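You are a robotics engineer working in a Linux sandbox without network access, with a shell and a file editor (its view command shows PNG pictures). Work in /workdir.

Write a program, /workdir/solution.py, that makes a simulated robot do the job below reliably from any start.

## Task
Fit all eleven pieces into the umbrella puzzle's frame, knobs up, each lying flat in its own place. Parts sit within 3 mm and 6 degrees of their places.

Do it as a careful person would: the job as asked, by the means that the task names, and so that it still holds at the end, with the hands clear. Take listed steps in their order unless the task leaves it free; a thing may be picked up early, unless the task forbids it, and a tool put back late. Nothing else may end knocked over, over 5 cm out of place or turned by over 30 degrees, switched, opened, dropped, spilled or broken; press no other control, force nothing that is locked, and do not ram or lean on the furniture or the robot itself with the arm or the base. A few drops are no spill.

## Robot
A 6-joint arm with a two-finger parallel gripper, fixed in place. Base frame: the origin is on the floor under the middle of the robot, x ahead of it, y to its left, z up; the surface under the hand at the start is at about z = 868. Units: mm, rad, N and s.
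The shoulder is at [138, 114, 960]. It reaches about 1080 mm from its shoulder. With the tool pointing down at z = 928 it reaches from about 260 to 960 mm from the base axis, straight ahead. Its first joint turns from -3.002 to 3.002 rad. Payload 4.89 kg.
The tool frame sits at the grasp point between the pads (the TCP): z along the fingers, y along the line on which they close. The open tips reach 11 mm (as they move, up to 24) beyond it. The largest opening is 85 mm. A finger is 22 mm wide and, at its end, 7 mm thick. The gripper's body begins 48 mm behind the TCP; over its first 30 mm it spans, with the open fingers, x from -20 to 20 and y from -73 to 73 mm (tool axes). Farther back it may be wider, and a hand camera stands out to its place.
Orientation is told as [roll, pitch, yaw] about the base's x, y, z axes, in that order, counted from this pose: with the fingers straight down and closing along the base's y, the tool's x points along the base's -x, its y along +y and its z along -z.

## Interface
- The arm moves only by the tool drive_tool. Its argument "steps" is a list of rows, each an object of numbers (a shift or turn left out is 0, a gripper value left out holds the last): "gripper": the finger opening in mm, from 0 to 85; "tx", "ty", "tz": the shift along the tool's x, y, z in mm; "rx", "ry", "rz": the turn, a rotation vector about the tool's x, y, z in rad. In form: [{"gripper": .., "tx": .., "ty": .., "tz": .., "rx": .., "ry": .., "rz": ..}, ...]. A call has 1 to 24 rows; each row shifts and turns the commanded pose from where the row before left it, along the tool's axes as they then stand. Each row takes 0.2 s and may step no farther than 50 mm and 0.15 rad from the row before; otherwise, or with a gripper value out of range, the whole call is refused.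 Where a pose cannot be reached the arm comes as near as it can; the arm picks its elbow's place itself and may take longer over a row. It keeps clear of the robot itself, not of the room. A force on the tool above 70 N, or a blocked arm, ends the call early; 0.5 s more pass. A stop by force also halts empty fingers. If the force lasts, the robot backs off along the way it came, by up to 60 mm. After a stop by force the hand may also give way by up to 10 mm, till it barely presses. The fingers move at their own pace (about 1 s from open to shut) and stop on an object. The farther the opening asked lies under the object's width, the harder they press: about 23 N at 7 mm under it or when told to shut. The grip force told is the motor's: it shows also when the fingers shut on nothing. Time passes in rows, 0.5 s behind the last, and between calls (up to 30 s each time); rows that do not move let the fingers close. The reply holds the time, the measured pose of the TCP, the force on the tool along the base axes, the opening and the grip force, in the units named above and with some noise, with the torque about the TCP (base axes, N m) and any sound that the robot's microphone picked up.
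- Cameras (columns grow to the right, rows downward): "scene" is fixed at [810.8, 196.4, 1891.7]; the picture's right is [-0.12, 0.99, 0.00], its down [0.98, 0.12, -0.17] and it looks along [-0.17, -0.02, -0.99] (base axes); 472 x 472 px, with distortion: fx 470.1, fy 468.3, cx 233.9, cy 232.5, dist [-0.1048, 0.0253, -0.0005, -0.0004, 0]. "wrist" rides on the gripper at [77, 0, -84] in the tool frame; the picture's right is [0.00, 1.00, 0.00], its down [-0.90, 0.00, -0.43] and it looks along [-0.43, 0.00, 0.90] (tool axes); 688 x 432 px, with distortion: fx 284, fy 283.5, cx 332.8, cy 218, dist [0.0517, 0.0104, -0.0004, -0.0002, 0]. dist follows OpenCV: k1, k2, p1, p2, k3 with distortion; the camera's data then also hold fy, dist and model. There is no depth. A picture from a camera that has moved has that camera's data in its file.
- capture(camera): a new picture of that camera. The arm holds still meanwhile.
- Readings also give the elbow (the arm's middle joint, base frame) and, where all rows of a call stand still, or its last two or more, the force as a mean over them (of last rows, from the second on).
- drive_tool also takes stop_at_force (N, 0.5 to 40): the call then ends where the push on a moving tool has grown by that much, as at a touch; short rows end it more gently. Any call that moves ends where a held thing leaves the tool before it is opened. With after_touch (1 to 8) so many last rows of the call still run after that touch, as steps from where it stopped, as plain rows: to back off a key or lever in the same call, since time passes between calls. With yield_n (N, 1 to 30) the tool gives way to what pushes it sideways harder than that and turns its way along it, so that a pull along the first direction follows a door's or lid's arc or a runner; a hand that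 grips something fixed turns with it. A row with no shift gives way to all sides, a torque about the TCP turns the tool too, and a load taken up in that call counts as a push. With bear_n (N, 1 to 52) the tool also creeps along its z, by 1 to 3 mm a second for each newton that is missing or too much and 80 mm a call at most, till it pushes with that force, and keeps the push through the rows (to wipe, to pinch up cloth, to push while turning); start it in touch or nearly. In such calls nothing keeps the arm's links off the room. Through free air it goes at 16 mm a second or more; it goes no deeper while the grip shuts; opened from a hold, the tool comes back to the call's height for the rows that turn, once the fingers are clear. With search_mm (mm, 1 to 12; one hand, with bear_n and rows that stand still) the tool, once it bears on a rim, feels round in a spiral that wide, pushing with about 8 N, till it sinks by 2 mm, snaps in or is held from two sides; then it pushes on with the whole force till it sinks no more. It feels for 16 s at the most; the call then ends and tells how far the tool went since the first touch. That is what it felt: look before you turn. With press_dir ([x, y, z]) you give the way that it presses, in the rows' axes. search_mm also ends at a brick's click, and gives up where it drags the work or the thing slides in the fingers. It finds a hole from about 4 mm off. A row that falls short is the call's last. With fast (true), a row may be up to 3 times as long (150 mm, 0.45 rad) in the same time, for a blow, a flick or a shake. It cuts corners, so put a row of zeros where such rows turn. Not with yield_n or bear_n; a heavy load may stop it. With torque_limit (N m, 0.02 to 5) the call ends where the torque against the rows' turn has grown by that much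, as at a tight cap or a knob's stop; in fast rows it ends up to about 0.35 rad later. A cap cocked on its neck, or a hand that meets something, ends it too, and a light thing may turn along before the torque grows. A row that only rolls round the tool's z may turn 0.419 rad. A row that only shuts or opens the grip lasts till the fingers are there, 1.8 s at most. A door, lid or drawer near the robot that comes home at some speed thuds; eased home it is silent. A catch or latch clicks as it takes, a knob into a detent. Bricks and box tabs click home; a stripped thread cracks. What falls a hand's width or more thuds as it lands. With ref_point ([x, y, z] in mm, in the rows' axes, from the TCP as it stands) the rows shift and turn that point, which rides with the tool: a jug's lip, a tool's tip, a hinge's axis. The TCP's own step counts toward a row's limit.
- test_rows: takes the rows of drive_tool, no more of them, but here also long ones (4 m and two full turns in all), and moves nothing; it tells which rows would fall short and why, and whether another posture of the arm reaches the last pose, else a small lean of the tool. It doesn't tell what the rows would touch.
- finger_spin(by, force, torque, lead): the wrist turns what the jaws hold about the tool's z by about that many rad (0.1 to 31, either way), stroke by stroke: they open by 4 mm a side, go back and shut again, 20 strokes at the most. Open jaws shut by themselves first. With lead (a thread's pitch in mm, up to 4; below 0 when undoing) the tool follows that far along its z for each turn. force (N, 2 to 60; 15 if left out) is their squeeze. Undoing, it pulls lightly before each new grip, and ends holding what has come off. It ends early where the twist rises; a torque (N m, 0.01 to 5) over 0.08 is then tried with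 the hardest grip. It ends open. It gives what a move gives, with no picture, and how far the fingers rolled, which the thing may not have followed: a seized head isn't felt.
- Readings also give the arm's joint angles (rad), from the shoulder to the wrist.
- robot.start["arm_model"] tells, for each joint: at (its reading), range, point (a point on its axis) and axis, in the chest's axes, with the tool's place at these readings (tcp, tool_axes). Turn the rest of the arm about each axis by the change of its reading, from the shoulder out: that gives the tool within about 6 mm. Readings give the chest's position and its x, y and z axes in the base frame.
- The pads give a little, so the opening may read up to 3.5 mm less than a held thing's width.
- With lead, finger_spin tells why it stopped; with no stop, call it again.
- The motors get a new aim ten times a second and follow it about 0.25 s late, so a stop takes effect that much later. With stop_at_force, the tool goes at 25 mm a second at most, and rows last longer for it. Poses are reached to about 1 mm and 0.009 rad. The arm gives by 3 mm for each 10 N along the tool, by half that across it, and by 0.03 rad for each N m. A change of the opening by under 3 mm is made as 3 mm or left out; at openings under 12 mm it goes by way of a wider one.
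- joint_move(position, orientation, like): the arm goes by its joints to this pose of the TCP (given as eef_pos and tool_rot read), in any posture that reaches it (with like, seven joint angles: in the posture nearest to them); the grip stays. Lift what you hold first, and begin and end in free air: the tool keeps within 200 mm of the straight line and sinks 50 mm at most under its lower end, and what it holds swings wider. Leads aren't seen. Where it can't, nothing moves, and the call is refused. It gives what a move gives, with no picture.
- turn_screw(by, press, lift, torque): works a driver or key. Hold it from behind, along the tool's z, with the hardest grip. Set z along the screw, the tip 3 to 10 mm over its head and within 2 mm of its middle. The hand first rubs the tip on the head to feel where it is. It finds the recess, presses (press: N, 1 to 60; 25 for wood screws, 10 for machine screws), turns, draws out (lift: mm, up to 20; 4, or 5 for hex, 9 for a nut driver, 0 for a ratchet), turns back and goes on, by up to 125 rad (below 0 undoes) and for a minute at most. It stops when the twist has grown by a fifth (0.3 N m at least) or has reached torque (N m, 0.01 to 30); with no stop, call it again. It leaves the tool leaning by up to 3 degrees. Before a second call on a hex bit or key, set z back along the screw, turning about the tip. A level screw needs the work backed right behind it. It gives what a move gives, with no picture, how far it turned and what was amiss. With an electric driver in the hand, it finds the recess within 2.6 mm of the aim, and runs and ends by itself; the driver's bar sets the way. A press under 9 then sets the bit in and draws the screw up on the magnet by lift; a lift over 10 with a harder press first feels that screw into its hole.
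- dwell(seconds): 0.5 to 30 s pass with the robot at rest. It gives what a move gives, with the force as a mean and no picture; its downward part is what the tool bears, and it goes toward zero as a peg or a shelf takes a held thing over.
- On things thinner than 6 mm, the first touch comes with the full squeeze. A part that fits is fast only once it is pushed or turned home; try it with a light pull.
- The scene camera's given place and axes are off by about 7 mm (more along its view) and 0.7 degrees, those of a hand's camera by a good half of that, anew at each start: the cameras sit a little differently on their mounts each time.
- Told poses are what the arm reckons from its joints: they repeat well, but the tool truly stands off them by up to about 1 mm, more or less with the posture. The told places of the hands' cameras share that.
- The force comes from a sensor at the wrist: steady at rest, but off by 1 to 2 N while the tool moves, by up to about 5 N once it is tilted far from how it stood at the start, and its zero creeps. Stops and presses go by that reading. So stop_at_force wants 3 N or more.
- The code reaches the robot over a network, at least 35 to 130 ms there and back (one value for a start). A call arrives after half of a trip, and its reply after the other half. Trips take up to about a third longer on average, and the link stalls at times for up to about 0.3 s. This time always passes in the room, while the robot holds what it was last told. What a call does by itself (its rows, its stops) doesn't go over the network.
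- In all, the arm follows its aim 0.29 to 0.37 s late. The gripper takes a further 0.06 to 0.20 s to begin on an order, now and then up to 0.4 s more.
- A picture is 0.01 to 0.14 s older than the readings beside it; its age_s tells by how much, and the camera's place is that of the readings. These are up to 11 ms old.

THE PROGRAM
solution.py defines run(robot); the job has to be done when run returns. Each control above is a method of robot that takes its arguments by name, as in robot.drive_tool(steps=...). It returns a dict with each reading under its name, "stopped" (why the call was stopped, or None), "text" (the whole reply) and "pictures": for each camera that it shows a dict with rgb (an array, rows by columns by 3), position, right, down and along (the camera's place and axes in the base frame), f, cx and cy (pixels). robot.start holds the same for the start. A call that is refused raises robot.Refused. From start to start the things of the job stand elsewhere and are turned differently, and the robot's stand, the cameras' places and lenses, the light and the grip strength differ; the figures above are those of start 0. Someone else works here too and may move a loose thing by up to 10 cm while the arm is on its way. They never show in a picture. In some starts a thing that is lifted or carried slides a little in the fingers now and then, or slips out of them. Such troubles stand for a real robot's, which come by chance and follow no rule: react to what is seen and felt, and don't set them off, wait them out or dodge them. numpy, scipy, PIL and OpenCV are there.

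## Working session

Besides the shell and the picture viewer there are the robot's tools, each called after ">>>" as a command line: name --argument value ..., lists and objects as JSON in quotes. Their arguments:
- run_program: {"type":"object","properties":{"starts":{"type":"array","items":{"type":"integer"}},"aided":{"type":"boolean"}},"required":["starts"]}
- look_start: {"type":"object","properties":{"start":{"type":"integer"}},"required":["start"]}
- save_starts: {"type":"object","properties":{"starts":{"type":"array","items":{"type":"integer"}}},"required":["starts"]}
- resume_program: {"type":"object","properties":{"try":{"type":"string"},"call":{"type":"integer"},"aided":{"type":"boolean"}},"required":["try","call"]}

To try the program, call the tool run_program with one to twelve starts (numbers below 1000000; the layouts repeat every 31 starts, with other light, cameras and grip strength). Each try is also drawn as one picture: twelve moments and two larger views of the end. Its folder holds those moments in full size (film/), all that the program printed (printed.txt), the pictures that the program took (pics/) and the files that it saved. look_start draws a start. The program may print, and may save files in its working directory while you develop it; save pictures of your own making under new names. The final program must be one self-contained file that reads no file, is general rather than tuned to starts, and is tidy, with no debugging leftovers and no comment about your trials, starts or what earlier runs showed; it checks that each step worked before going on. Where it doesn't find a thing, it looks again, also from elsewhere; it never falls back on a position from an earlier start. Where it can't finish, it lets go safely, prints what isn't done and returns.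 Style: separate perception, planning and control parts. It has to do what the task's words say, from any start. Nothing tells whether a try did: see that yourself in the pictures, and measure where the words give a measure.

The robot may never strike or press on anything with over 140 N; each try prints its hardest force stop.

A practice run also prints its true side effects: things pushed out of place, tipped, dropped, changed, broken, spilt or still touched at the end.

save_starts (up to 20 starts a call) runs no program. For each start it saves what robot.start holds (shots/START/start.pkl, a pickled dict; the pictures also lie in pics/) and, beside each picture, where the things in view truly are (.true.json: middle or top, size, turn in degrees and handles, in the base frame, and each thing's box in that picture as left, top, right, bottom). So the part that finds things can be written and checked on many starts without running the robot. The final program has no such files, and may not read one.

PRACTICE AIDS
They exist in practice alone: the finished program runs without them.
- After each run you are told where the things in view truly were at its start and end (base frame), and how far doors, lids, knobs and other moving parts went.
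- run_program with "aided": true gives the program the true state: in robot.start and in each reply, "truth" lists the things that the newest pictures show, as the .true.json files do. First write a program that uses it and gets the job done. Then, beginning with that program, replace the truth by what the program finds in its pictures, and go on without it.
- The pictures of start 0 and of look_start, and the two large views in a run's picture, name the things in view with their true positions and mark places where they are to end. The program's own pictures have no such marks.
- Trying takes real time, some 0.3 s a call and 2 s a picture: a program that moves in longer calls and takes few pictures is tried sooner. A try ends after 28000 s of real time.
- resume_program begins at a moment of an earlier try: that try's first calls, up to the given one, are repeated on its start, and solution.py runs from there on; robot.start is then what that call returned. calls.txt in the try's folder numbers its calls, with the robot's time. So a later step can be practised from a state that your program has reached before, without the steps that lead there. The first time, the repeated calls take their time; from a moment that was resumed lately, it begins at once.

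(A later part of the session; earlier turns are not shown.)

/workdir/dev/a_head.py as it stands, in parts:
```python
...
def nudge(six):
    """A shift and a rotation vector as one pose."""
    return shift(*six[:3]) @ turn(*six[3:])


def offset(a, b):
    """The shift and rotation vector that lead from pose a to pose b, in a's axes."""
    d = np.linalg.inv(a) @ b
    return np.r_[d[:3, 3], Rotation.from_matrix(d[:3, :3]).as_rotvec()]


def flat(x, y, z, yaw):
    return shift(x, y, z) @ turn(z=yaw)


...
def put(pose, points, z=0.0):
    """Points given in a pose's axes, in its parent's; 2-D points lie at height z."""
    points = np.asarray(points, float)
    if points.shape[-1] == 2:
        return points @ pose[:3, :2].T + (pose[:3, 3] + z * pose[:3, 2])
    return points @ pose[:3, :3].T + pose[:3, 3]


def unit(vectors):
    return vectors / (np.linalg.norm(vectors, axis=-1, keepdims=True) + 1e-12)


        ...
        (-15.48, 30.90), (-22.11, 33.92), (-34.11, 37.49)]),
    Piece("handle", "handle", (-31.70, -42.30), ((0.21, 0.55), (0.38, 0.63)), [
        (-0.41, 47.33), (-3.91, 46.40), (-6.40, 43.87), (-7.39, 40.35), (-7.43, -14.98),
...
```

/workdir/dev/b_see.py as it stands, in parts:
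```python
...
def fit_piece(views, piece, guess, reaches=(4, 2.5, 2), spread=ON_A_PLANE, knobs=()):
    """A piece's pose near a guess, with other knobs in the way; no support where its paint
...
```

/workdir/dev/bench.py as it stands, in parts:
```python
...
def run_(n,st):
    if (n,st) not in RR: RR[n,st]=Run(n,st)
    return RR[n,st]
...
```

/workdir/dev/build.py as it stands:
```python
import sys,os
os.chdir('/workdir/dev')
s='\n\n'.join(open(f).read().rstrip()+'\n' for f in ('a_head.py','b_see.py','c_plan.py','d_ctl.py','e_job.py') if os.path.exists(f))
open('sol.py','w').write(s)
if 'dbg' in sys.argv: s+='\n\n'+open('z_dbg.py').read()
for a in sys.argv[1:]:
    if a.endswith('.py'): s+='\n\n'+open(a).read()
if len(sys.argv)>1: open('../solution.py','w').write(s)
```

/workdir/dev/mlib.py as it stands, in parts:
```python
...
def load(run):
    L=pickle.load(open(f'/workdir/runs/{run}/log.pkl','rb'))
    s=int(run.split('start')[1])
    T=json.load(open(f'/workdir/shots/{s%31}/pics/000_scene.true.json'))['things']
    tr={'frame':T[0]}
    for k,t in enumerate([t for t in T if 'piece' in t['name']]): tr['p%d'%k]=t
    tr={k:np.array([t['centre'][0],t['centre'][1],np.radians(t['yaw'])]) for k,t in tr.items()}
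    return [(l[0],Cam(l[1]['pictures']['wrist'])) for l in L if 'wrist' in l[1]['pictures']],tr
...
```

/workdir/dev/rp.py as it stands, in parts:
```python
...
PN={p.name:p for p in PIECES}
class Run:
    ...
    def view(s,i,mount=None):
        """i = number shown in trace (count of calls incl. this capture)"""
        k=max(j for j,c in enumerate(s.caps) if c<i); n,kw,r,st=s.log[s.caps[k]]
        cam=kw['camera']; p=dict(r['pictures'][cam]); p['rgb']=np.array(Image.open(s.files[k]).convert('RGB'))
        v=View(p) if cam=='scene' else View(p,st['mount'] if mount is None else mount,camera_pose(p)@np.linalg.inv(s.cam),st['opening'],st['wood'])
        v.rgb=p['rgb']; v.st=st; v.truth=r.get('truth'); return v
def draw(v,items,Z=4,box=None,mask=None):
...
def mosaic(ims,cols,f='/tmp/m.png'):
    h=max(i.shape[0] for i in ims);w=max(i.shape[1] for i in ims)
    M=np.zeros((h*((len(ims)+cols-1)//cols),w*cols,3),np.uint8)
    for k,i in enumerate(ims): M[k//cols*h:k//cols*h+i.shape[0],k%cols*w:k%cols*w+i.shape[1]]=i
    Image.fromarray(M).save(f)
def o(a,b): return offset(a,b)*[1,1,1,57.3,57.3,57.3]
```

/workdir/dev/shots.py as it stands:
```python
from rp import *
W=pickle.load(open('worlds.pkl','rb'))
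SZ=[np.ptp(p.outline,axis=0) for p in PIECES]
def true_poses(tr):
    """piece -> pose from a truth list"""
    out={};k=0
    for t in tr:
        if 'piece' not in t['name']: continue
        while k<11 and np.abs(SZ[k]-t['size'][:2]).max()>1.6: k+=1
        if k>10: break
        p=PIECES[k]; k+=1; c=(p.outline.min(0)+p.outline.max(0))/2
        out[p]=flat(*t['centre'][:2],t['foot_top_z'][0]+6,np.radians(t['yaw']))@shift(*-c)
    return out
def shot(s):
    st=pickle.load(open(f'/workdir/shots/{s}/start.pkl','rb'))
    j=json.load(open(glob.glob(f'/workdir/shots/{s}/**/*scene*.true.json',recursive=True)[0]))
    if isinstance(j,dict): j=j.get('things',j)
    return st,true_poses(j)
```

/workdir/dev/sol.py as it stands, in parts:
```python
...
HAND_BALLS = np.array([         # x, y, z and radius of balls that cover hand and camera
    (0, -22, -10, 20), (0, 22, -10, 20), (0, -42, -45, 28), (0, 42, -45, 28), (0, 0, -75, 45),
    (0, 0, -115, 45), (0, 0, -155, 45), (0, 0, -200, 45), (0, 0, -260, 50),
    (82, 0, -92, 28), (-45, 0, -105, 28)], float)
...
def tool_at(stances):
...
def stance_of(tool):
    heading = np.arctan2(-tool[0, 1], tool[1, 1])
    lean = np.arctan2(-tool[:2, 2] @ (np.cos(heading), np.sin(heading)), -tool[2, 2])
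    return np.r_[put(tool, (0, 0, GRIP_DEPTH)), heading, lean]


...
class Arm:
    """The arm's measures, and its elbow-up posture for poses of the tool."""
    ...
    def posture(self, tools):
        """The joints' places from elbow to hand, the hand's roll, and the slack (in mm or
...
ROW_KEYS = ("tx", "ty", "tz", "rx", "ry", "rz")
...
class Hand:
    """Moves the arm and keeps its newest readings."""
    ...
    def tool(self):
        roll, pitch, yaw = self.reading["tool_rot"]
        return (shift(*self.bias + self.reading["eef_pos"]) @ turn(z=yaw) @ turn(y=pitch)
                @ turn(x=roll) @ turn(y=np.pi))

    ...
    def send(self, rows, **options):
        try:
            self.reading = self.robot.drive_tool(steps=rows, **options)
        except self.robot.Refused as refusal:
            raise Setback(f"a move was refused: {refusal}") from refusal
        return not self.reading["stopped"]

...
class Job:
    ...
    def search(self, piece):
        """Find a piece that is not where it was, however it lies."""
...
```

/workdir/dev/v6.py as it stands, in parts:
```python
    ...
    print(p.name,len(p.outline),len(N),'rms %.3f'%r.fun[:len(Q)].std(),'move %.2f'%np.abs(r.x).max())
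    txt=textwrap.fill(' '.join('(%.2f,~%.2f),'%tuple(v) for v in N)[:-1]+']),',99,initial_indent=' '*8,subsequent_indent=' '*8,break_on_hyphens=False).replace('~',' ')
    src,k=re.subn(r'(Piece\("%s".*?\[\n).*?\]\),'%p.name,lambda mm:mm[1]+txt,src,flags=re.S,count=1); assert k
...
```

View /tmp/m.png

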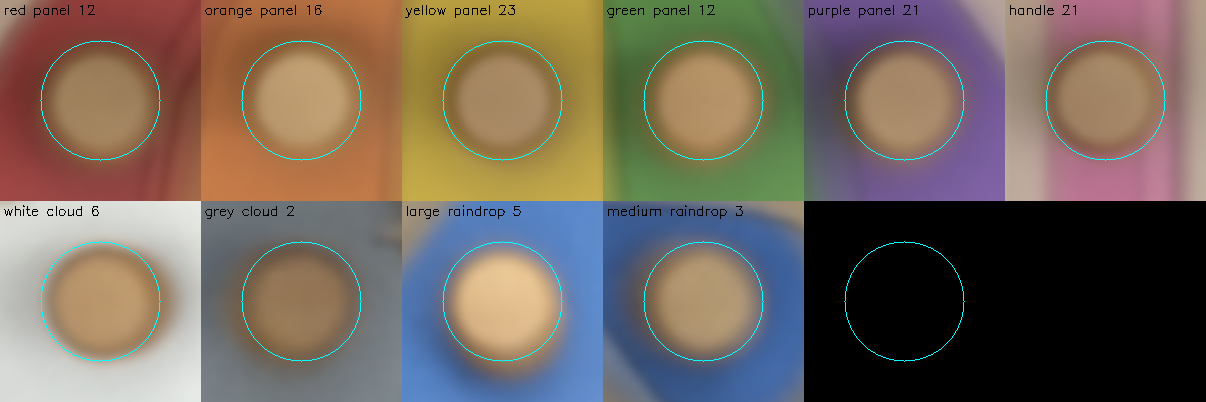

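```bash
cd /workdir/dev; python3 - <<'E'
import re,textwrap,numpy as np
s=open('a_head.py').read()
m=re.search(r'(Piece\("handle".*?\[\n)(.*?)\]\),',s,flags=re.S); N=np.array(eval('['+m[2]+']'))+(0.3,0)
txt=textwrap.fill(' '.join('(%.2f,~%.2f),'%tuple(v) for v in N)[:-1]+']),',99,initial_indent=' '*8,subsequent_indent=' '*8,break_on_hyphens=False).replace('~',' ')
s=s[:m.start()]+m[1].replace('(-31.70,','(-32.00,')+txt+s[m.end():]; open('a_head.py','w').write(s)
E
python3 build.py; cat > v8.py <<'E'
from bench import *
for n,st,seq in H:
    if len(seq)<1: continue
    R=run_(n,st); V=[R.view(i) for i in seq[:3]]; p=PN[V[0].st['held']]; h0=V[0].st['hold']
    E=[];S=[]
    for v in V:
        f=fit_piece([v],p,v.tool@h0,(8,4,2.5,2),spread=(5,5,5,.05,.05,.2)); E.append(o(v.tool@h0,f.pose)); S.append(f.support)
    if len(E)>1: print(st,seq[0],p.name[:6],E[0][2:5].round(1),(E[1]-E[0]).round(1),(E[-1]-E[1])[2:5].round(1),np.array(S).min().round(2))
E
python3 v8.py
```

```text
6 39 red pa [-0.1  3.1  1.7] [ 0.   0.1  0.5 -1.9 -0.8  0.1] [0.  0.1 0.1] 0.91
6 59 orange [0.9 0.2 1.3] [-0.1  0.   0.1  0.4 -0.2 -0.1] [0.1 0.4 0.4] 0.92
6 79 yellow [ 0.7  1.8 -1.5] [ 0.  -0.   0.3 -1.7 -0.2 -0.1] [-0.1  0.4 -0.1] 0.94
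6 120 yellow [1.9 0.4 0.8] [-0.   0.  -0.  -0.7  0.3 -0.1] [0.  0.2 0.1] 0.94
6 149 green  [0.1 0.2 0.5] [ 0.  -0.1  0.1  0.6  0.4 -0.1] [ 0.  -0.7  0. ] 0.98
6 179 green  [-1.1  0.1  1.2] [-0.2 -0.1  0.6  0.8 -1.7  0.1] [0.  0.5 0. ] 0.88
6 201 purple [0.3 0.3 0.1] [-0.2 -0.   0.3  0.3 -0.7 -0.1] [-0.1  0.4  0.3] 0.93
6 223 handle [ 0.3 -0.3 -0.4] [-0.  -0.   0.1  0.1 -0.5  0. ] [-0.  -0.  -0.1] 0.95
6 243 white  [ 0.  -0.2  0.4] [ 0.  -0.   0.1  0.1  0.1 -0. ] [ 0.2 -0.6 -0.3] 0.97
6 265 grey c [-1.1  0.5 -2.1] [-0.   0.1  1.4 -2.   2.3 -0.1] [-0.1  1.9  0.5] 0.88
6 285 large  [ 0.4  1.3 -0.2] [ 0.1  0.2  0.2 -1.4  0.4  0.4] [0.  0.1 0.2] 0.99
6 307 medium [ 0.7  0.2 -0. ] [ 0.   0.1 -0.2  0.2  0.8  0.1] [-0.2 -0.4 -0.1] 0.88
6 337 small  [-0.9 -0.3  0.1] [-0.2 -0.9  2.  -0.7  0.3 -0.3] [-0.5  0.4 -0.2] 0.67
7 41 red pa [0.3 0.4 0.1] [-0.   0.2  0.5 -0.3  0.4 -0.1] [-0.1  0.4 -0.3] 0.93
7 62 red pa [0.5 0.3 0.5] [-0.  -0.1 -0.2  0.  -0.8  0.2] [0. 0. 0.] 0.9
7 109 red pa [ 1.5 -1.4  1.5] [-0.1 -0.3 -0.7  0.4 -1.7  0.4] [-0.2 -0.   0.1] 0.87
7 129 red pa [ 0.3  0.1 -0.2] [-0.  -0.3 -0.8  0.7 -1.2  0.5] [0. 0. 0.] 0.9
7 240 yellow [ 0.4  0.9 -0. ] [ 0.   0.   0.1  0.3 -0.1  0.1] [0.2 0.3 0. ] 0.9
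7 284 green  [ 0.3  1.4 -0.2] [-0.1  0.1  0.2 -1.7 -0.1  0.1] [0. 0. 0.] 0.96
7 304 purple [-0.2  0.8  0.4] [-0.1  0.1  0.3 -0.9 -0.3  0. ] [0. 0. 0.] 0.95
7 323 handle [ 0.7 -0.2 -0.1] [-0.1 -0.2 -0.5  0.   0.4 -0. ] [ 0.1  0.  -0.1] 0.89
7 353 white  [0.2 0.3 0.2] [-0.  -0.   0.1 -0.2 -0.4  0.1] [0. 0. 0.] 0.99
7 373 grey c [-0.5  2.3 -0.1] [-0.   0.4  0.6 -3.3  0.2  0.9] [-0.2  0.7 -1.1] 0.87
7 431 grey c [-1.2 -2.3 -1.4] [ 0.   0.   0.2  0.   1.5 -0.1] [-0.1 -0.4 -0. ] 0.75
7 478 grey c [0.2 0.1 0.6] [ 0.1  0.1 -0.2  0.  -0.8 -2.2] [-0.3 -0.1  0. ] 0.74
7 750 large  [-0.4 -0.   0. ] [ 0.1 -0.2  0.7  0.1  0.   0.1] [-0.3  0.2 -0.1] 0.85
7 784 medium [ 1.6 -0.  -0.5] [ 0.1 -0.  -0.2 -0.3  0.4  0. ] [0. 0. 0.] 0.94
7 816 small  [-0.1 -0.1 -0. ] [ 0.3 -0.   0.2  0.   0.   0.4] [0.1 0.  0. ] 1.0
7 855 orange [ 1.  -0.4  0. ] [ 0.  -0.1 -0.4  1.   0.3  0.1] [0. 0. 0.] 0.95
7 886 orange [ 0.4  0.2 -0.5] [ 0.1 -0.  -0.1  0.3  0.2 -0.1] [0. 0. 0.] 0.92
7 1684 small  [-0.1 -0.1 -0. ] [0.3 0.1 0.3 0.1 0.1 0.5] [ 0.1 -0.  -0. ] 0.95
16 46 purple [-0.4  1.1 -1. ] [-0.1  0.   0.4 -1.   0.9 -0.1] [-0.1 -0.   0. ] 0.91
16 66 purple [-0.4 -4.3  5.6] [ 0.1  0.  -0.2  0.7 -0.1  0. ] [ 0.1 -0.7  0.3] 0.88
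16 128 purple [-0.2  1.3 -0.8] [-0.1  0.1  0.3 -0.9  0.7 -0.2] [-0.1  0.2 -0.2] 0.88
16 157 purple [-1.1  0.1  1.3] [-0.1  0.   0.3 -1.3  1.1 -0.2] [0. 0. 0.] 0.87
16 175 purple [-0.3 -4.5  4.5] [0.  0.  0.1 0.4 0.1 0.1] [-0.1 -0.4  0.3] 0.89
16 231 purple [-0.4  1.3 -1.2] [-0.1  0.1  0.5 -1.5  1.4 -0.2] [-0.  0.  0.] 0.91
16 251 green  [-2.4 -0.3  1.7] [ 0.1 -0.   0.3  0.3 -1.   0.1] [-0.1 -0.   0. ] 0.99
16 294 green  [-0.4  1.  -2.7] [ 0.   0.   0.2 -0.6  1.1 -0. ] [-0.1  0.2  0.2] 0.99
16 353 green  [0.5 0.4 0.4] [ 0.1 -0.1  0.1  0.5  0.9 -0.1] [ 0.  -0.1 -0.3] 0.94
16 407 yellow [ 0.8 -0.9 -0.1] [-0.   0.1 -0.1  0.5 -0.   0.1] [0. 0. 0.] 0.95
16 425 orange [0.8 1.1 1.1] [-0.   0.  -0.2 -0.8 -0.   0.1] [-0.  -0.3 -0.1] 0.97
16 447 orange [-0.4  0.8 -1.1] [-0.   0.  -0.  -0.5  0.4  0.2] [-0.1  0.6 -0.7] 0.92
16 467 orange [-0.5  1.5  1.7] [ 0.   0.1 -0.  -0.7 -0.2  0.1] [-0.   0.1 -0.1] 0.97
16 487 red pa [0.5 1.3 1.3] [-0.  -0.   0.1 -0.1 -0.2 -0. ] [-0.  -0.3 -0.1] 0.9
16 508 handle [ 0.4 -0.6 -0. ] [-0.  -0.   0.1  0.2 -0.1  0.1] [-0.  -0.  -0.3] 0.92
16 557 grey c [-0.  -0.4  0.9] [-0.  -0.   0.4  0.4 -0.5  0.1] [ 0.1 -0.4  0.3] 0.95
16 886 white  [ 0.   0.3 -0.2] [ 0.1 -0.  -0.1 -0.1 -0.   0. ] [-0.1 -1.6 -2.3] 0.99
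16 918 white  [ 0.1 -0.2  0.1] [-0.  -0.   0.  -0.1  0.  -0. ] [0. 0. 0.] 0.98
16 947 large  [ 0.2 -0.7  0.6] [ 0.1  0.1  0.6 -0.6  0.4 -0.1] [-0.4  0.4 -0.8] 0.92
16 971 medium [ 0.9  0.2 -0.2] [ 0.1 -0.  -0.1 -0.1  0.4  0. ] [-0.1 -0.1  0.2] 0.95
16 1012 small  [ 0.9 -0.1  0. ] [-0.1  0.3  1.4 -0.2 -0.1 -0. ] [-0.1  0.   0. ] 1.0
```

```bash
cd /workdir/dev; grep "find small" ../runs/011_start16/trace.txt; awk '$1>=984 && $1<=1004' ../runs/011_start16/trace.txt | cut -c1-140; cat > v1.py <<'E'
from shots import *
R=Run(11,16)
last=None
for i,l in enumerate(R.log[:1010]):
    for t in l[2].get('truth') or []:
        if 'small' in t['name'] and t['centre']!=last: last=t['centre']; print(i+1,t['centre'],t['yaw'])
for i in (779,787,1088,1387):
    print(i,len(R.log[i][1]['steps']),R.log[i-1][2].get('eef_pos'),R.log[i][2]['text'].replace('\n',' | ')[:800]); 
E
python3 v1.py
```

```text
 24   find small raindrop 0.84 0.74 (270.5 123.2 874.7 y-41.8 t0.0)
984   fitframe 0.94 0.65 [-0.22 -0.21 0.07 -0.05 0.09 -0.01]
984   fitframe 0.94 0.63 [-0.13 -0.18 -0.04 -0.05 0.10 -0.02]
984   LOCATE medium raindrop 0.94 0.93 [0.63 0.60 -0.02 0.68 -0.47 -0.21] (718.1 -15.2 883.7 y-43.6 t0.7)
984   fit medium raindrop 0.94 0.93 [-0.00 0.00 -0.00 0.00 -0.00 -0.05]
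984   SEATED medium raindrop [0.63 0.61 0.00 0.00 0.00 -0.26]
984 PICK small raindrop [1.13 0.49] t 1365.5
987   fit small raindrop 0.00 0.00 [-0.00 0.00 0.00 0.00 0.00 0.00]
987 SETBACK it is not where it was
987 SEARCH small raindrop
993   LOCATE small raindrop 0.43 0.80 [-69.01 23.83 16.47 -1.84 5.71 52.38] (134.2 49.1 897.1 y142.4 t5.8)
997   LOCATE small raindrop 0.43 0.84 [-73.91 -5.69 19.97 -2.96 -15.90 74.73] (166.2 85.2 900.7 y45.2 t15.0)
1004   LOCATE small raindrop 0.99 0.86 [0.47 -1.37 -6.03 0.46 2.41 0.37] (709.8 -291.6 874.6 y-29.6 t2.5)
1004 PICK small raindrop [-1.48 0.42] t 1393.4
1 [709.0, -290.0, 880.0] -29.0
1008 [709.0, -290.0, 881.0] -30.0
1010 [709.0, -290.0, 926.0] -30.0
779 2 [192.3, 308.9, 1067.0] time_s: 1075.4 | eef_pos: [192.3, 309.0, 1067.0] | tool_rot: [-0.005, 0.267, -0.164] | ft_force: [1.5, 0.2, 1.1] | mean force: [1.44, 0.11, 1.15] | moment: [-0.03, 0.16, 0.02] | grip_width: 26.0 | finger_force: 0.0 | joint angles: [0.609, -0.379, 0.0, 2.039, 1.464, 1.389, 0.756] | elbow: [-73.0, -83.9, 1354.9] | joints allow a turn about the tool's z of: [2.269, -3.665] | chest position: [-0.1, 0.0, 960.1] | chest axes: [[1.0, 0.0, 0.0], [0.0, 1.0, 0.0], [0.0, 0.0, 1.0]]
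787 5 [201.5, 212.1, 953.1] time_s: 1090.2 | eef_pos: [201.5, 212.1, 953.1] | tool_rot: [0.004, 0.274, 1.081] | ft_force: [0.6, -0.1, 1.1] | moment: [0.04, 0.07, -0.02] | grip_width: 26.0 | finger_force: 0.1 | joint angles: [0.567, -0.421, 0.0, 2.351, 1.689, 1.7, -0.497] | elbow: [-90.0, -87.1, 1348.1] | out of reach, approached as far as the arm can: row 1 (row 1: the arm would meet the robot's body; short by 32.0 mm and 0.052 rad) | joints allow a turn about the tool's z of: [3.491, -2.443] | chest position: [-0.1, 0.0, 960.1] | chest axes: [[1.0, 0.0, 0.0], [0.0, 1.0, 0.0], [0.0, 0.0, 1.0]]
1088 5 [203.5, 225.4, 953.9] time_s: 1513.0 | eef_pos: [203.5, 225.4, 954.0] | tool_rot: [-0.002, 0.269, 1.091] | ft_force: [0.9, -0.5, 0.8] | moment: [0.11, 0.09, -0.04] | grip_width: 25.5 | finger_force: 0.1 | joint angles: [0.606, -0.384, 0.0, 2.328, 1.705, 1.696, -0.469] | elbow: [-75.1, -85.0, 1354.0] | out of reach, approached as far as the arm can: row 1 (row 1: the arm would meet the robot's body; short by 32.0 mm and 0.07 rad) | joints allow a turn about the tool's z of: [3.491, -2.443] | chest position: [-0.1, 0.0, 960.1] | chest axes: [[1.0, 0.0, 0.0], [0.0, 1.0, 0.0], [0.0, 0.0, 1.0]]
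1387 24 None time_s: 1923.9 | eef_pos: [209.5, 252.9, 1059.6] | tool_rot: [0.002, 0.403, 1.47] | ft_force: [0.6, -0.5, 0.8] | moment: [0.12, 0.04, -0.05] | grip_width: 25.5 | finger_force: 0.1 | joint angles: [0.782, -0.298, 0.0, 2.004, 1.384, 1.82, -0.646] | elbow: [-33.9, -83.0, 1366.0] | out of reach, approached as far as the arm can: row 20 (row 20: the arm would meet the robot's body; short by 19.0 mm and 0.035 rad) | joints allow a turn about the tool's z of: [3.665, -2.269] | chest position: [-0.1, 0.0, 960.1] | chest axes: [[1.0, 0.0001, 0.0], [-0.0001, 1.0, 0.0], [0.0, 0.0, 1.0]]
```

```bash
cd /workdir/dev; cat > v1.py <<'E'
from shots import *
R=Run(11,16)
v=R.view(24); a=draw(v,[(put(flat(270.5,123.2,874.7,np.radians(-41.8)),PN['small raindrop'].points),(255,0,0))],1,(0,0,688,432))
sc=R.view(3); b=R.view(40).st['back']
g=np.array([(-d,y) for d in (0,600) for y in np.arange(-700,700,5.)])
c=draw(sc,[(put(b,g),(255,0,0))],1,(0,0,472,472))
mosaic([a,c],2)
E
python3 v1.py
```

```text
(no output)
```

View /tmp/m.png

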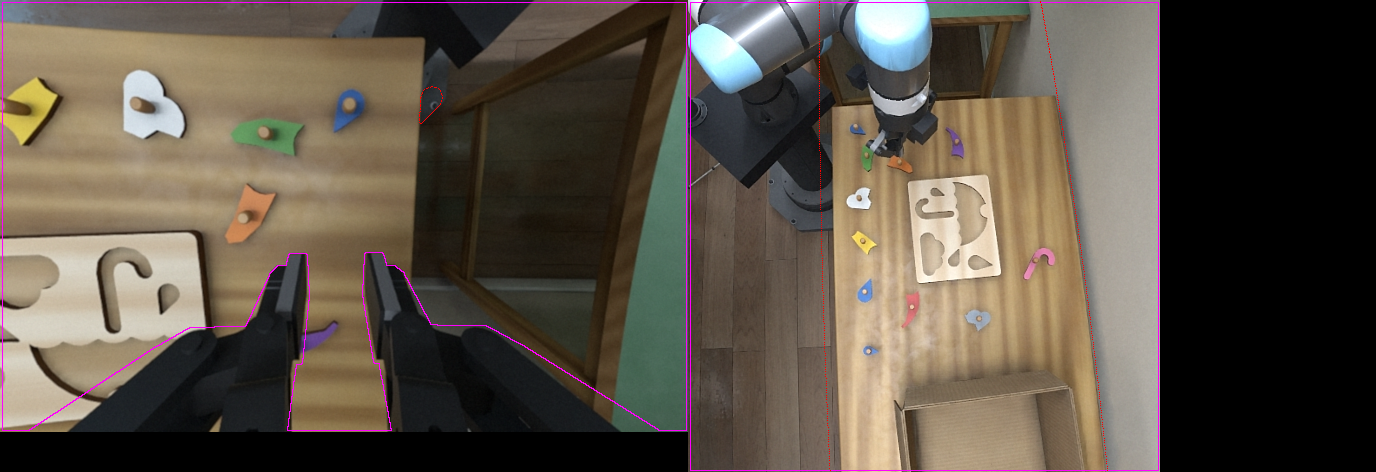

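```bash
cd /workdir/dev; cat > v1.py <<'E'
from shots import *
ims=[]
for s in range(31):
    st,T=shot(s); im=cv2.resize(np.array(st['pictures']['scene']['rgb']),(236,236),interpolation=cv2.INTER_AREA); cv2.putText(im,str(s),(3,228),0,.6,(255,255,0),2); ims.append(im)
mosaic(ims,8)
E
python3 v1.py; ls ../runs/011_start16/ ../runs/011_start16/film
```

```text
../runs/011_start16/:
calls.txt
film
film.png
log.pkl
pics
printed.txt
solution.py
trace.txt

../runs/011_start16/film:
00_0s.png
01_117s.png
02_290s.png
03_555s.png
04_943s.png
05_1372s.png
06_1871s.png
07_2274s.png
08_2673s.png
09_3023s.png
10_3443s.png
11_3849s.png
```

View /tmp/m.png

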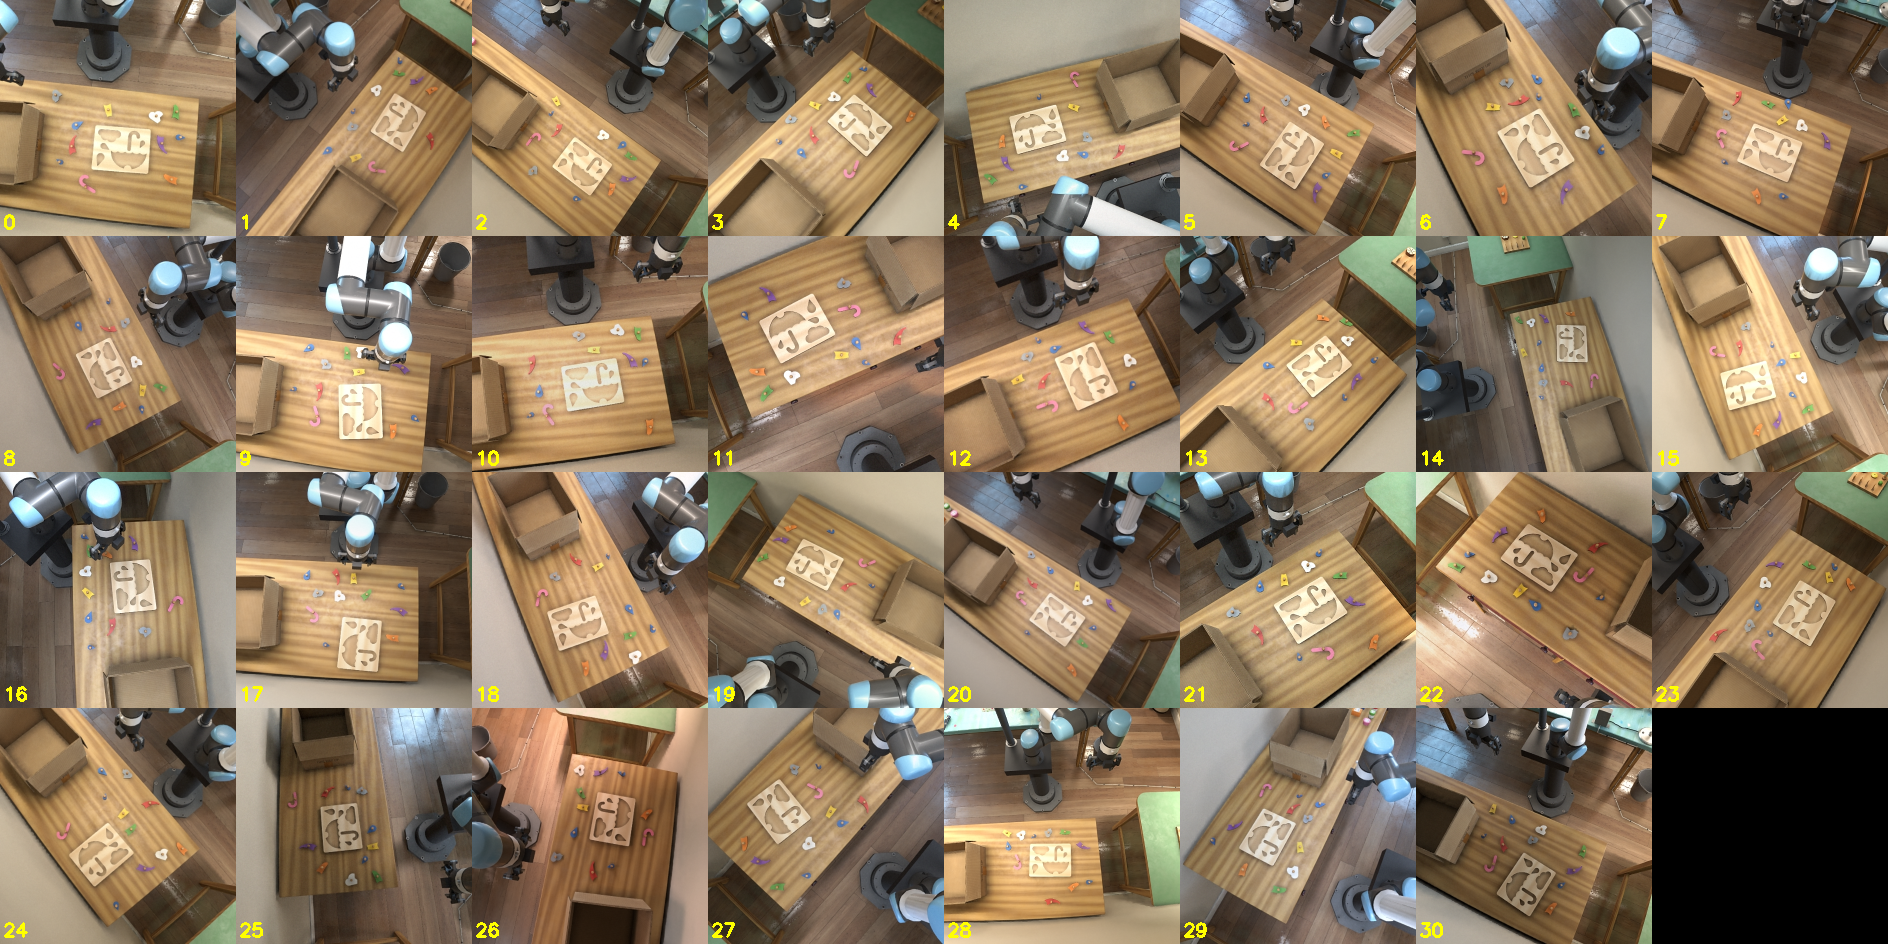

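```bash
cd /workdir/dev; cat > v1.py <<'E'
from shots import *
R=Run(11,16); A=Arm(R.start); h=Hand.__new__(Hand); h.bias=np.zeros(3); out=[]
for i,l in enumerate(R.log):
    if l[0]!='drive_tool': continue
    h.reading=l[2]; T=h.tool; B=put(T,HAND_BALLS[:,:3]); d=np.hypot(*(B-A.foot)[:,:2].T)-HAND_BALLS[:,3]
    ch,roll,sl=A.posture(T[None]); out.append((d.min(),d.argmin(),B[d.argmin(),2],*np.hypot(*(ch[0,1:]-A.foot)[:,:2].T),sl[0],i,'meet the robot' in l[2]['text']))
out=np.array(out); print(A.foot); print(out[out[:,-1]>0]); o2=out[out[:,-1]==0]; print(o2[np.argsort(o2[:,0])[:8]])
E
python3 v1.py
```

```text
[ 59.9   0.  960.1]
[[ 271.04    2.   1110.53  233.29  268.97  357.41   43.19  778.      1.  ]
 [ 173.33    9.   1063.86  193.88  235.6   320.3     3.76  786.      1.  ]
 [ 173.36    9.   1063.86  193.94  235.65  320.34    3.82  787.      1.  ]
 [ 184.94    9.   1064.38  206.04  245.7   331.42   15.92 1087.      1.  ]
 [ 184.9     9.   1064.48  205.93  245.61  331.35   15.81 1088.      1.  ]
 [ 230.74    9.   1176.39  263.05  295.16  382.22   63.24 1387.      1.  ]
 [ 231.84    9.   1176.83  262.31  294.49  381.79   62.76 1529.      1.  ]
 [ 171.47    9.   1174.97  195.41  236.87  320.5     5.29 1667.      1.  ]
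 [ 171.58    9.   1175.07  195.56  236.98  320.61    5.43 1668.      1.  ]]
[[ 173.1     9.   1070.13  235.34  270.75  348.82   45.24  989.      0.  ]
 [ 173.76    9.   1067.38  214.44  252.79  334.71   24.32  993.      0.  ]
 [ 178.75    9.   1177.04  219.99  257.52  339.62   29.88  780.      0.  ]
 [ 182.21    9.   1178.84  224.64  261.5   344.02   34.53 1081.      0.  ]
 [ 184.72    9.   1067.24  222.36  259.54  343.58   32.25 1226.      0.  ]
 [ 184.83    9.   1068.93  226.93  263.47  342.82   36.82  991.      0.  ]
 [ 185.24    9.   1064.88  215.79  253.94  339.02   25.67 1111.      0.  ]
 [ 185.58    9.   1066.72  225.55  262.28  346.23   35.44 2110.      0.  ]]
```

```bash
cd /workdir/dev; cat > v1.py <<'E'
from shots import *
import re
R=Run(11,16); A=Arm(R.start); h=Hand.__new__(Hand); h.bias=np.zeros(3); out=[]
print(np.array(R.start['arm_model']['point']).round(),A.fore_aside,A.wrist_aside,A.upper,A.fore,A.link,A.hand)
prev=R.start
for i,l in enumerate(R.log):
    if l[0]!='drive_tool': continue
    if 'meet the robot' in l[2]['text']:
        h.reading=prev; T=h.tool; k=int(re.search(r'as far as the arm can: rows? (\d+)',l[2]['text'])[1]); L=[]
        for row in l[1]['steps'][:k]: L.append(T); T=T@nudge([row.get(q,0) for q in ROW_KEYS])
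        h.reading=l[2]
        print(i,k,'ok',stance_of(L[-1]),A.posture(L[-1][None])[2],'bad',stance_of(T),A.posture(T[None])[2],'end',A.posture(h.tool[None])[2],l[2]['joint angles'])
    prev=l[2]
E
python3 v1.py
```

```text
[[ 60.   0.   0.]
 [ 91. 134.   0.]
 [ 91. 134.   0.]
 [ 33.  13. 424.]
 [415. -75. 433.]
 [444.  49. 433.]
 [541.  26. 333.]] 6.961080000000007 134.04463 424.9984790270082 392.0273333723174 100.04301999999997 242.03904
778 24 ok [ 198.18  297.53 1052.76   -0.18    0.27] [37.37] bad [ 179.02  322.41 1052.79   -0.14    0.27] [50.78] end [43.19] [0.609, -0.379, 0.0, 2.039, 1.464, 1.388, 0.754]
786 22 ok [209.61 202.36 937.77   1.06   0.27] [3.68] bad [182.18 218.33 937.82   1.12   0.27] [2.58] end [3.76] [0.569, -0.421, 0.0, 2.351, 1.689, 1.702, -0.496]
787 1 ok [199.31 208.06 936.73   1.08   0.27] [3.76] bad [174.6  228.11 936.86   1.14   0.27] [9.5] end [3.82] [0.567, -0.421, 0.0, 2.351, 1.689, 1.7, -0.497]
1087 22 ok [216.61 215.96 937.85   1.06   0.27] [20.49] bad [187.78 229.4  937.79   1.12   0.27] [16.32] end [15.92] [0.604, -0.384, 0.0, 2.328, 1.705, 1.695, -0.473]
1088 1 ok [201.38 221.41 937.51   1.09   0.27] [15.92] bad [174.93 239.06 937.56   1.15   0.27] [18.96] end [15.81] [0.606, -0.384, 0.0, 2.328, 1.705, 1.696, -0.469]
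1387 20 ok [ 220.27  246.54 1044.49    1.45    0.4 ] [63.09] bad [ 189.66  245.34 1044.51    1.5     0.4 ] [62.94] end [63.24] [0.782, -0.298, 0.0, 2.004, 1.384, 1.82, -0.646]
1529 20 ok [ 216.06  249.87 1044.58    1.48    0.4 ] [62.88] bad [ 185.35  248.38 1044.51    1.53    0.4 ] [63.24] end [62.76] [0.791, -0.3, 0.0, 2.005, 1.395, 1.826, -0.661]
1667 24 ok [ 228.73  154.07 1044.56    1.29    0.39] [1.79] bad [ 205.84  174.41 1044.52    1.34    0.4 ] [5.27] end [5.29] [0.546, -0.478, 0.0, 2.119, 1.349, 1.848, -0.728]
1668 1 ok [ 214.82  167.87 1042.64    1.32    0.4 ] [5.29] bad [ 192.37  188.66 1042.46    1.37    0.4 ] [12.15] end [5.43] [0.545, -0.478, 0.0, 2.119, 1.349, 1.847, -0.73]
```

```bash
cd /workdir/dev; cat > x3.py <<'E'
def run(robot):
    import pickle
    h=Hand(robot); out=[]; s0=h.stance
    for z in (900,1060,1200):
        for ang in np.radians(np.arange(-135,136,15)):
            rs=np.r_[560,np.arange(500,179,-20)]
            T=h.tool; rows=[]
            for r in rs:
                G=tool_at([r*np.cos(ang),r*np.sin(ang),z,s0[3],0]); rows.append(dict(zip(ROW_KEYS,offset(T,G).tolist()))); T=G
            try: t=robot.test_rows(steps=rows)['text']
            except Exception as e: t='ERR '+str(e)
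            out.append((z,ang,rs,t))
    pickle.dump((out,s0),open('probe.pkl','wb'))
E
python3 build.py x3.py
```

```text
(no output)
```

>>> run_program --starts '[0]' --aided true

```text
start 0: the program ran to its end; ended at 3 s after 57 calls; force stops 0; side effects: none; picture: runs/012_start0/film.png
truly, at the start (base frame, mm): puzzle frame middle [786.0, 213.0, 875.0], turned -88.0 degrees; canopy piece middle [792.0, 4.0, 880.0], turned 123.0 degrees; canopy piece middle [890.0, 434.0, 880.0], turned 176.0 degrees; canopy piece middle [623.0, 137.0, 880.0], turned -72.0 degrees; canopy piece middle [595.0, 438.0, 880.0], turned 79.0 degrees; canopy piece middle [746.0, 387.0, 880.0], turned -99.0 degrees; handle piece middle [944.0, 92.0, 880.0], turned -24.0 degrees; cloud piece middle [621.0, 349.0, 880.0], turned 62.0 degrees; cloud piece middle [584.0, -106.0, 880.0], turned -124.0 degrees; large raindrop piece middle [700.0, 9.0, 880.0], turned 51.0 degrees; medium raindrop piece middle [704.0, 463.0, 880.0], turned -59.0 degrees; small raindrop piece middle [871.0, -44.0, 880.0], turned -180.0 degrees; open cardboard box middle [817.0, -322.0, 988.0], turned -87.0 degrees
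truly, at the end (base frame, mm): puzzle frame middle [786.0, 213.0, 875.0], turned -88.0 degrees; canopy piece middle [792.0, 4.0, 880.0], turned 123.0 degrees; canopy piece middle [890.0, 434.0, 880.0], turned 176.0 degrees; canopy piece middle [623.0, 137.0, 880.0], turned -72.0 degrees; canopy piece middle [595.0, 438.0, 880.0], turned 79.0 degrees; canopy piece middle [746.0, 387.0, 880.0], turned -99.0 degrees; handle piece middle [944.0, 92.0, 880.0], turned -24.0 degrees; cloud piece middle [621.0, 349.0, 880.0], turned 62.0 degrees; cloud piece middle [584.0, -106.0, 880.0], turned -124.0 degrees; large raindrop piece middle [700.0, 9.0, 880.0], turned 51.0 degrees; medium raindrop piece middle [704.0, 463.0, 880.0], turned -59.0 degrees; small raindrop piece middle [871.0, -44.0, 880.0], turned -180.0 degrees; open cardboard box middle [817.0, -322.0, 988.0], turned -87.0 degrees
```

```bash
cd /workdir/dev; cat > v1.py <<'E'
import pickle,re,numpy as np
out,s0=pickle.load(open('../runs/012_start0/probe.pkl','rb')); print(s0); print(out[9][3][:900])
for z in (900,1060,1200):
    L=[]
    for zz,a,rs,t in out:
        if zz!=z: continue
        m=re.search(r'rows? (\d+)',t)
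        if m and 'short' in t:
            r=rs[int(m[1])-1]; L.append('%d:(%d,%d)%s'%(round(np.degrees(a)),r*np.cos(a),r*np.sin(a),'B' if 'body' in t[:160] else '?'))
        else: L.append('%d:-'%round(np.degrees(a)))
    print(z,*L)
E
python3 v1.py
```

```text
[ 6.0360000e+02 -2.1330000e+02  1.0968000e+03 -0.0000000e+00
 -1.2246468e-16]
would fall short: row 15, 16, 17, 18 (row 15: the arm would meet the robot's body; short by 14.0 mm and 0.0 rad; no clear posture reaches the last pose from here)
900 -135:(-395,-395)B -120:(-279,-484)B -105:(-144,-540)B -90:(0,-440)B -75:(87,-328)B -60:(110,-190)B -45:(169,-169)B -30:(207,-119)B -15:(251,-67)B 0:(240,0)B 15:(251,67)B 30:(207,119)B 45:(169,169)B 60:(170,294)B 75:(87,328)B 90:(0,560)B 105:(-144,540)B 120:(-279,484)B 135:(-395,395)B
1060 -135:(-395,-395)B -120:(-279,-484)B -105:(-144,-540)B -90:(0,-440)B -75:(87,-328)B -60:- -45:- -30:- -15:(173,-46)? 0:(180,0)? 15:(173,46)? 30:- 45:- 60:(200,346)B 75:(103,386)B 90:(0,560)B 105:(-144,540)B 120:(-279,484)B 135:(-395,395)?
1200 -135:(-395,-395)B -120:(-279,-484)B -105:(-144,-540)B -90:(0,-460)B -75:(124,-463)B -60:- -45:- -30:- -15:(173,-46)? 0:(180,0)? 15:(173,46)? 30:- 45:- 60:(200,346)B 75:(98,367)B 90:(0,560)B 105:(-144,540)B 120:(-279,484)B 135:(-395,395)?
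```

```bash
cd /workdir/dev; cat > v1.py <<'E'
from shots import *
ims=[np.array(shot(s)[0]['pictures']['scene']['rgb']) for s in (28,4,20)]
ims.append(cv2.resize(np.array(Image.open('../runs/011_start16/film/01_117s.png').convert('RGB')),(472,354)))
mosaic(ims,4)
for s in range(31):
    st,T=shot(s); P=np.array([p[:2,3] for p in T.values()])-(60,0); a=np.degrees(np.arctan2(P[:,1],P[:,0])); r=np.hypot(*P.T)
    print(s,'%d..%d r%d'%(a.min(),a.max(),r.min()),end=' | ')
E
python3 v1.py
```

```text
0 -11..39 r532 | 1 -15..35 r597 | 2 -22..23 r589 | 3 -21..30 r517 | 4 -81..-32 r388 | 5 -27..26 r476 | 6 -18..25 r454 | 7 -6..30 r594 | 8 -16..32 r529 | 9 -21..27 r451 | 10 -19..25 r516 | 11 -22..25 r591 | 12 -22..16 r514 | 13 -13..30 r554 | 14 -21..26 r544 | 15 -15..29 r517 | 16 -24..23 r276 | 17 -24..25 r488 | 18 1..50 r429 | 19 -12..35 r485 | 20 -32..23 r518 | 21 -21..24 r519 | 22 -11..31 r654 | 23 -21..26 r553 | 24 -26..30 r459 | 25 -12..30 r562 | 26 -22..25 r534 | 27 -12..40 r486 | 28 -15..22 r598 | 29 -25..24 r499 | 30 -13..32 r604 | 
```

View /tmp/m.png

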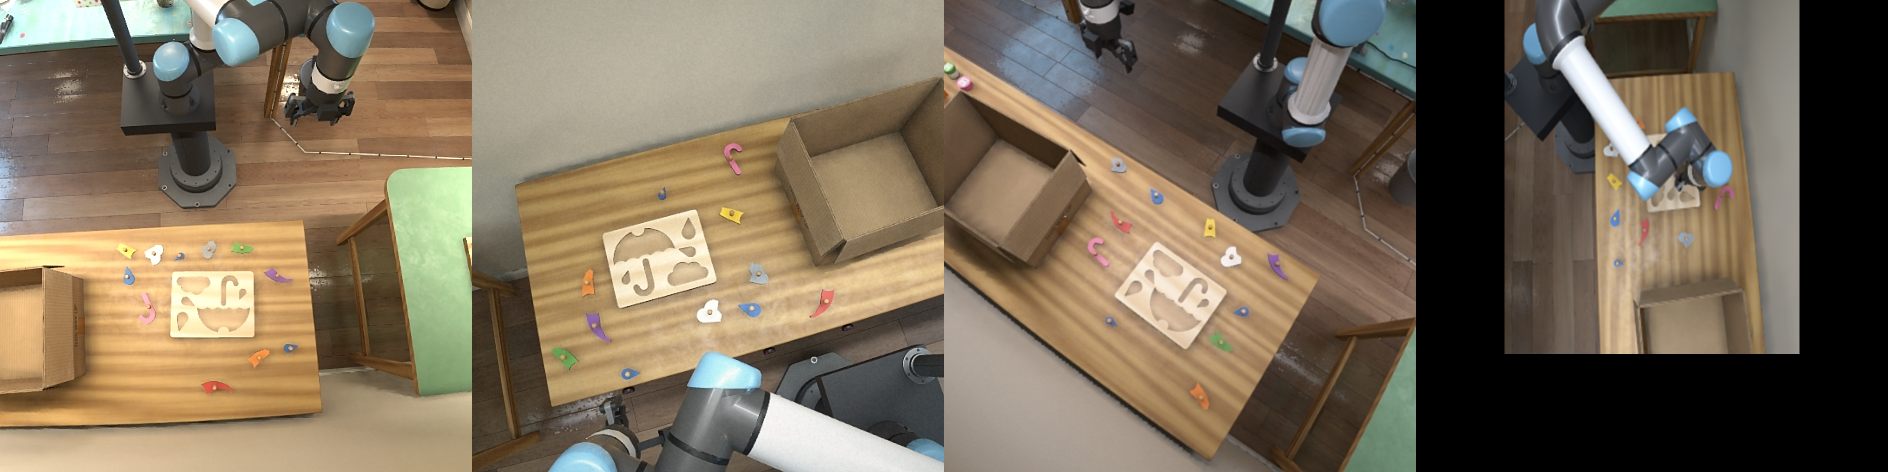

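```bash
cd /workdir/dev; cat > v1.py <<'E'
from shots import *
import re
out,s0=pickle.load(open('../runs/012_start0/probe.pkl','rb')); A=Arm(shot(0)[0]); S=[];Y=[]
for z,a,rs,t in out:
    if abs(a)>1.6: continue
    m=re.search(r'rows? (\d+)',t); k=int(m[1])-1 if m and 'would fall short' in t else len(rs)
    for j,r in enumerate(rs[:k+1]):
        if j==k and 'body' not in t[:200]: continue
        S.append([r*np.cos(a),r*np.sin(a),z,0,0]); Y.append(j==k)
bad=[[179.02,322.41,1052.79,-0.14,0.27],[182.18,218.33,937.82,1.12,0.27],[187.78,229.4,937.79,1.12,0.27],[189.66,245.34,1044.51,1.5,0.4],[205.84,174.41,1044.52,1.34,0.4]]
ok=[[198.18,297.53,1052.76,-0.18,0.27],[199.31,208.06,936.73,1.08,0.27],[201.38,221.41,937.51,1.09,0.27],[216.06,249.87,1044.58,1.48,0.4],[214.82,167.87,1042.64,1.32,0.4]]
S=np.array(S+bad+ok);Y=np.array(Y+[True]*5+[False]*5)
ch,roll,sl=A.posture(tool_at(S)); keep=sl>0; S,Y,ch=S[keep],Y[keep],ch[keep]
aside=unit(ch[:,2]-ch[:,1]); P=np.stack([ch[:,0],ch[:,0]+65*aside,ch[:,0]+131*aside,ch[:,0]+160*aside,(ch[:,0]+ch[:,1])/2],1)[...,:2]
best=[]
for mx in range(-300,50,5):
  for my in range(-300,100,5):
    d=np.linalg.norm(P-(mx,my),axis=2).min(1)
    for r in range(60,200,5): best.append((((d<r)!=Y).sum(),mx,my,r))
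best.sort(); print(len(Y),Y.sum(),best[:6]); _,mx,my,r=best[0]; d=np.linalg.norm(P-(mx,my),axis=2).min(1)
print(np.c_[S,d,Y,ch[:,0]][(d<r)!=Y]); print(np.c_[S,d,ch[:,0]][Y&(d<r)])
print([t[:200] for z,a,rs,t in out if abs(a-1.57)<.01])
E
python3 v1.py
```

```text
299 19 [(np.int64(11), -60, -145, 60), (np.int64(12), -70, -140, 60), (np.int64(12), -65, -145, 60), (np.int64(12), -65, -145, 65), (np.int64(12), -65, -140, 60), (np.int64(12), -60, -140, 60)]
[[   0.   -460.    900.      0.      0.     57.03    0.     56.76  -24.3  1384.47]
 [  88.   -328.41  900.      0.      0.    159.86    1.    110.18  123.51 1363.68]
 [   0.    560.    900.      0.      0.    277.05    1.     68.37  115.91 1368.94]
 [   0.   -440.   1060.      0.      0.     74.98    1.     93.61   54.64 1380.28]
 [  88.   -328.41 1060.      0.      0.    185.72    1.    128.87  177.47 1340.09]
 [ 103.53  386.37 1060.      0.      0.     66.31    1.     -1.9  -107.78 1366.63]
 [   0.    560.   1060.      0.      0.    221.35    1.     60.91   60.36 1380.84]
 [   0.   -460.   1200.      0.      0.     64.2     1.     82.97   34.   1383.17]
 [ 124.23 -463.64 1200.      0.      0.    103.7     1.     72.38   34.66 1383.56]
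 [   0.    560.   1200.      0.      0.    224.38    1.     61.31   63.39 1380.4 ]
 [ 205.84  174.41 1044.52    1.34    0.4    63.5     1.   -106.76 -102.04 1337.61]]
[[   0.   -440.    900.      0.      0.     56.77   64.98   -5.88 1385.1 ]
 [  88.    328.41  900.      0.      0.     58.87  -10.49 -113.16 1363.77]
 [ 200.    346.41 1060.      0.      0.     50.38  -41.32  -98.21 1361.11]
 [ 200.    346.41 1200.      0.      0.     59.19  -34.94  -91.38 1364.27]
 [  98.35  367.05 1200.      0.      0.     57.38   -8.67 -117.76 1362.76]
 [ 179.02  322.41 1052.79   -0.14    0.27   59.73  -62.73  -85.33 1358.07]
 [ 182.18  218.33  937.82    1.12    0.27   52.23  -84.51  -98.88 1347.49]
 [ 187.78  229.4   937.79    1.12    0.27   54.32  -69.85  -91.58 1354.41]
 [ 189.66  245.34 1044.51    1.5     0.4    53.82  -38.03  -95.86 1362.49]]
["would fall short: row 1, 2, 3, 4, 5, 6, 7, 8, 9, 10, 11, 12, 13, 14, 15, 16, 17, 18 (row 1: the arm would meet the robot's body; short by 387.0 mm and 0.0 rad; no clear posture reaches the last pose f", "would fall short: row 1, 2, 3, 4, 5, 6, 7, 8, 9, 10, 11, 12, 13, 14, 15, 16, 17, 18 (row 1: the arm would meet the robot's body; short by 383.0 mm and 0.0 rad; another posture of the arm reaches the l", "would fall short: row 1, 2, 3, 4, 5, 6, 7, 8, 9, 10, 11, 12, 13, 14, 15, 16, 17, 18 (row 1: the arm would meet the robot's body; short by 384.0 mm and 0.0 rad; another posture of the arm reaches the l"]
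```

```bash
cd /workdir/dev; python3 - <<'E'
s=open('v1.py').read()
s=s.replace("if abs(a)>1.6: continue","if a<-1.6 or a>1.5: continue").replace("[ch[:,0],ch[:,0]+65*aside,ch[:,0]+131*aside,ch[:,0]+160*aside,(ch[:,0]+ch[:,1])/2]","[ch[:,0]+q*(ch[:,1]-ch[:,0]) for q in np.arange(0,1.01,.125)]").replace("print([t[:200]","0 and print([t[:200]")
open('v1.py','w').write(s)
E
python3 v1.py
```

```text
296 16 [(np.int64(7), -60, -145, 60), (np.int64(8), -65, -145, 65), (np.int64(8), -60, -140, 60), (np.int64(9), -65, -145, 60), (np.int64(9), -60, -135, 60), (np.int64(10), -70, -150, 65)]
[[   0.   -460.    900.      0.      0.     57.03    0.     56.76  -24.3  1384.47]
 [  88.   -328.41  900.      0.      0.     74.86    1.    110.18  123.51 1363.68]
 [   0.   -460.   1060.      0.      0.     59.66    0.     83.86   35.96 1382.96]
 [  88.   -328.41 1060.      0.      0.     76.79    1.    128.87  177.47 1340.09]
 [ 103.53  386.37 1060.      0.      0.     69.      1.     -1.9  -107.78 1366.63]
 [ 124.23 -463.64 1200.      0.      0.    103.7     1.     72.38   34.66 1383.56]
 [ 205.84  174.41 1044.52    1.34    0.4    63.5     1.   -106.76 -102.04 1337.61]]
[[   0.   -440.    900.      0.      0.     56.77   64.98   -5.88 1385.1 ]
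 [  88.    328.41  900.      0.      0.     58.87  -10.49 -113.16 1363.77]
 [   0.   -440.   1060.      0.      0.     53.63   93.61   54.64 1380.28]
 [ 200.    346.41 1060.      0.      0.     50.38  -41.32  -98.21 1361.11]
 [   0.   -460.   1200.      0.      0.     59.91   82.97   34.   1383.17]
 [ 200.    346.41 1200.      0.      0.     59.19  -34.94  -91.38 1364.27]
 [  98.35  367.05 1200.      0.      0.     58.11   -8.67 -117.76 1362.76]
 [ 179.02  322.41 1052.79   -0.14    0.27   59.73  -62.73  -85.33 1358.07]
 [ 182.18  218.33  937.82    1.12    0.27   52.23  -84.51  -98.88 1347.49]
 [ 187.78  229.4   937.79    1.12    0.27   54.32  -69.85  -91.58 1354.41]
 [ 189.66  245.34 1044.51    1.5     0.4    53.82  -38.03  -95.86 1362.49]]
```

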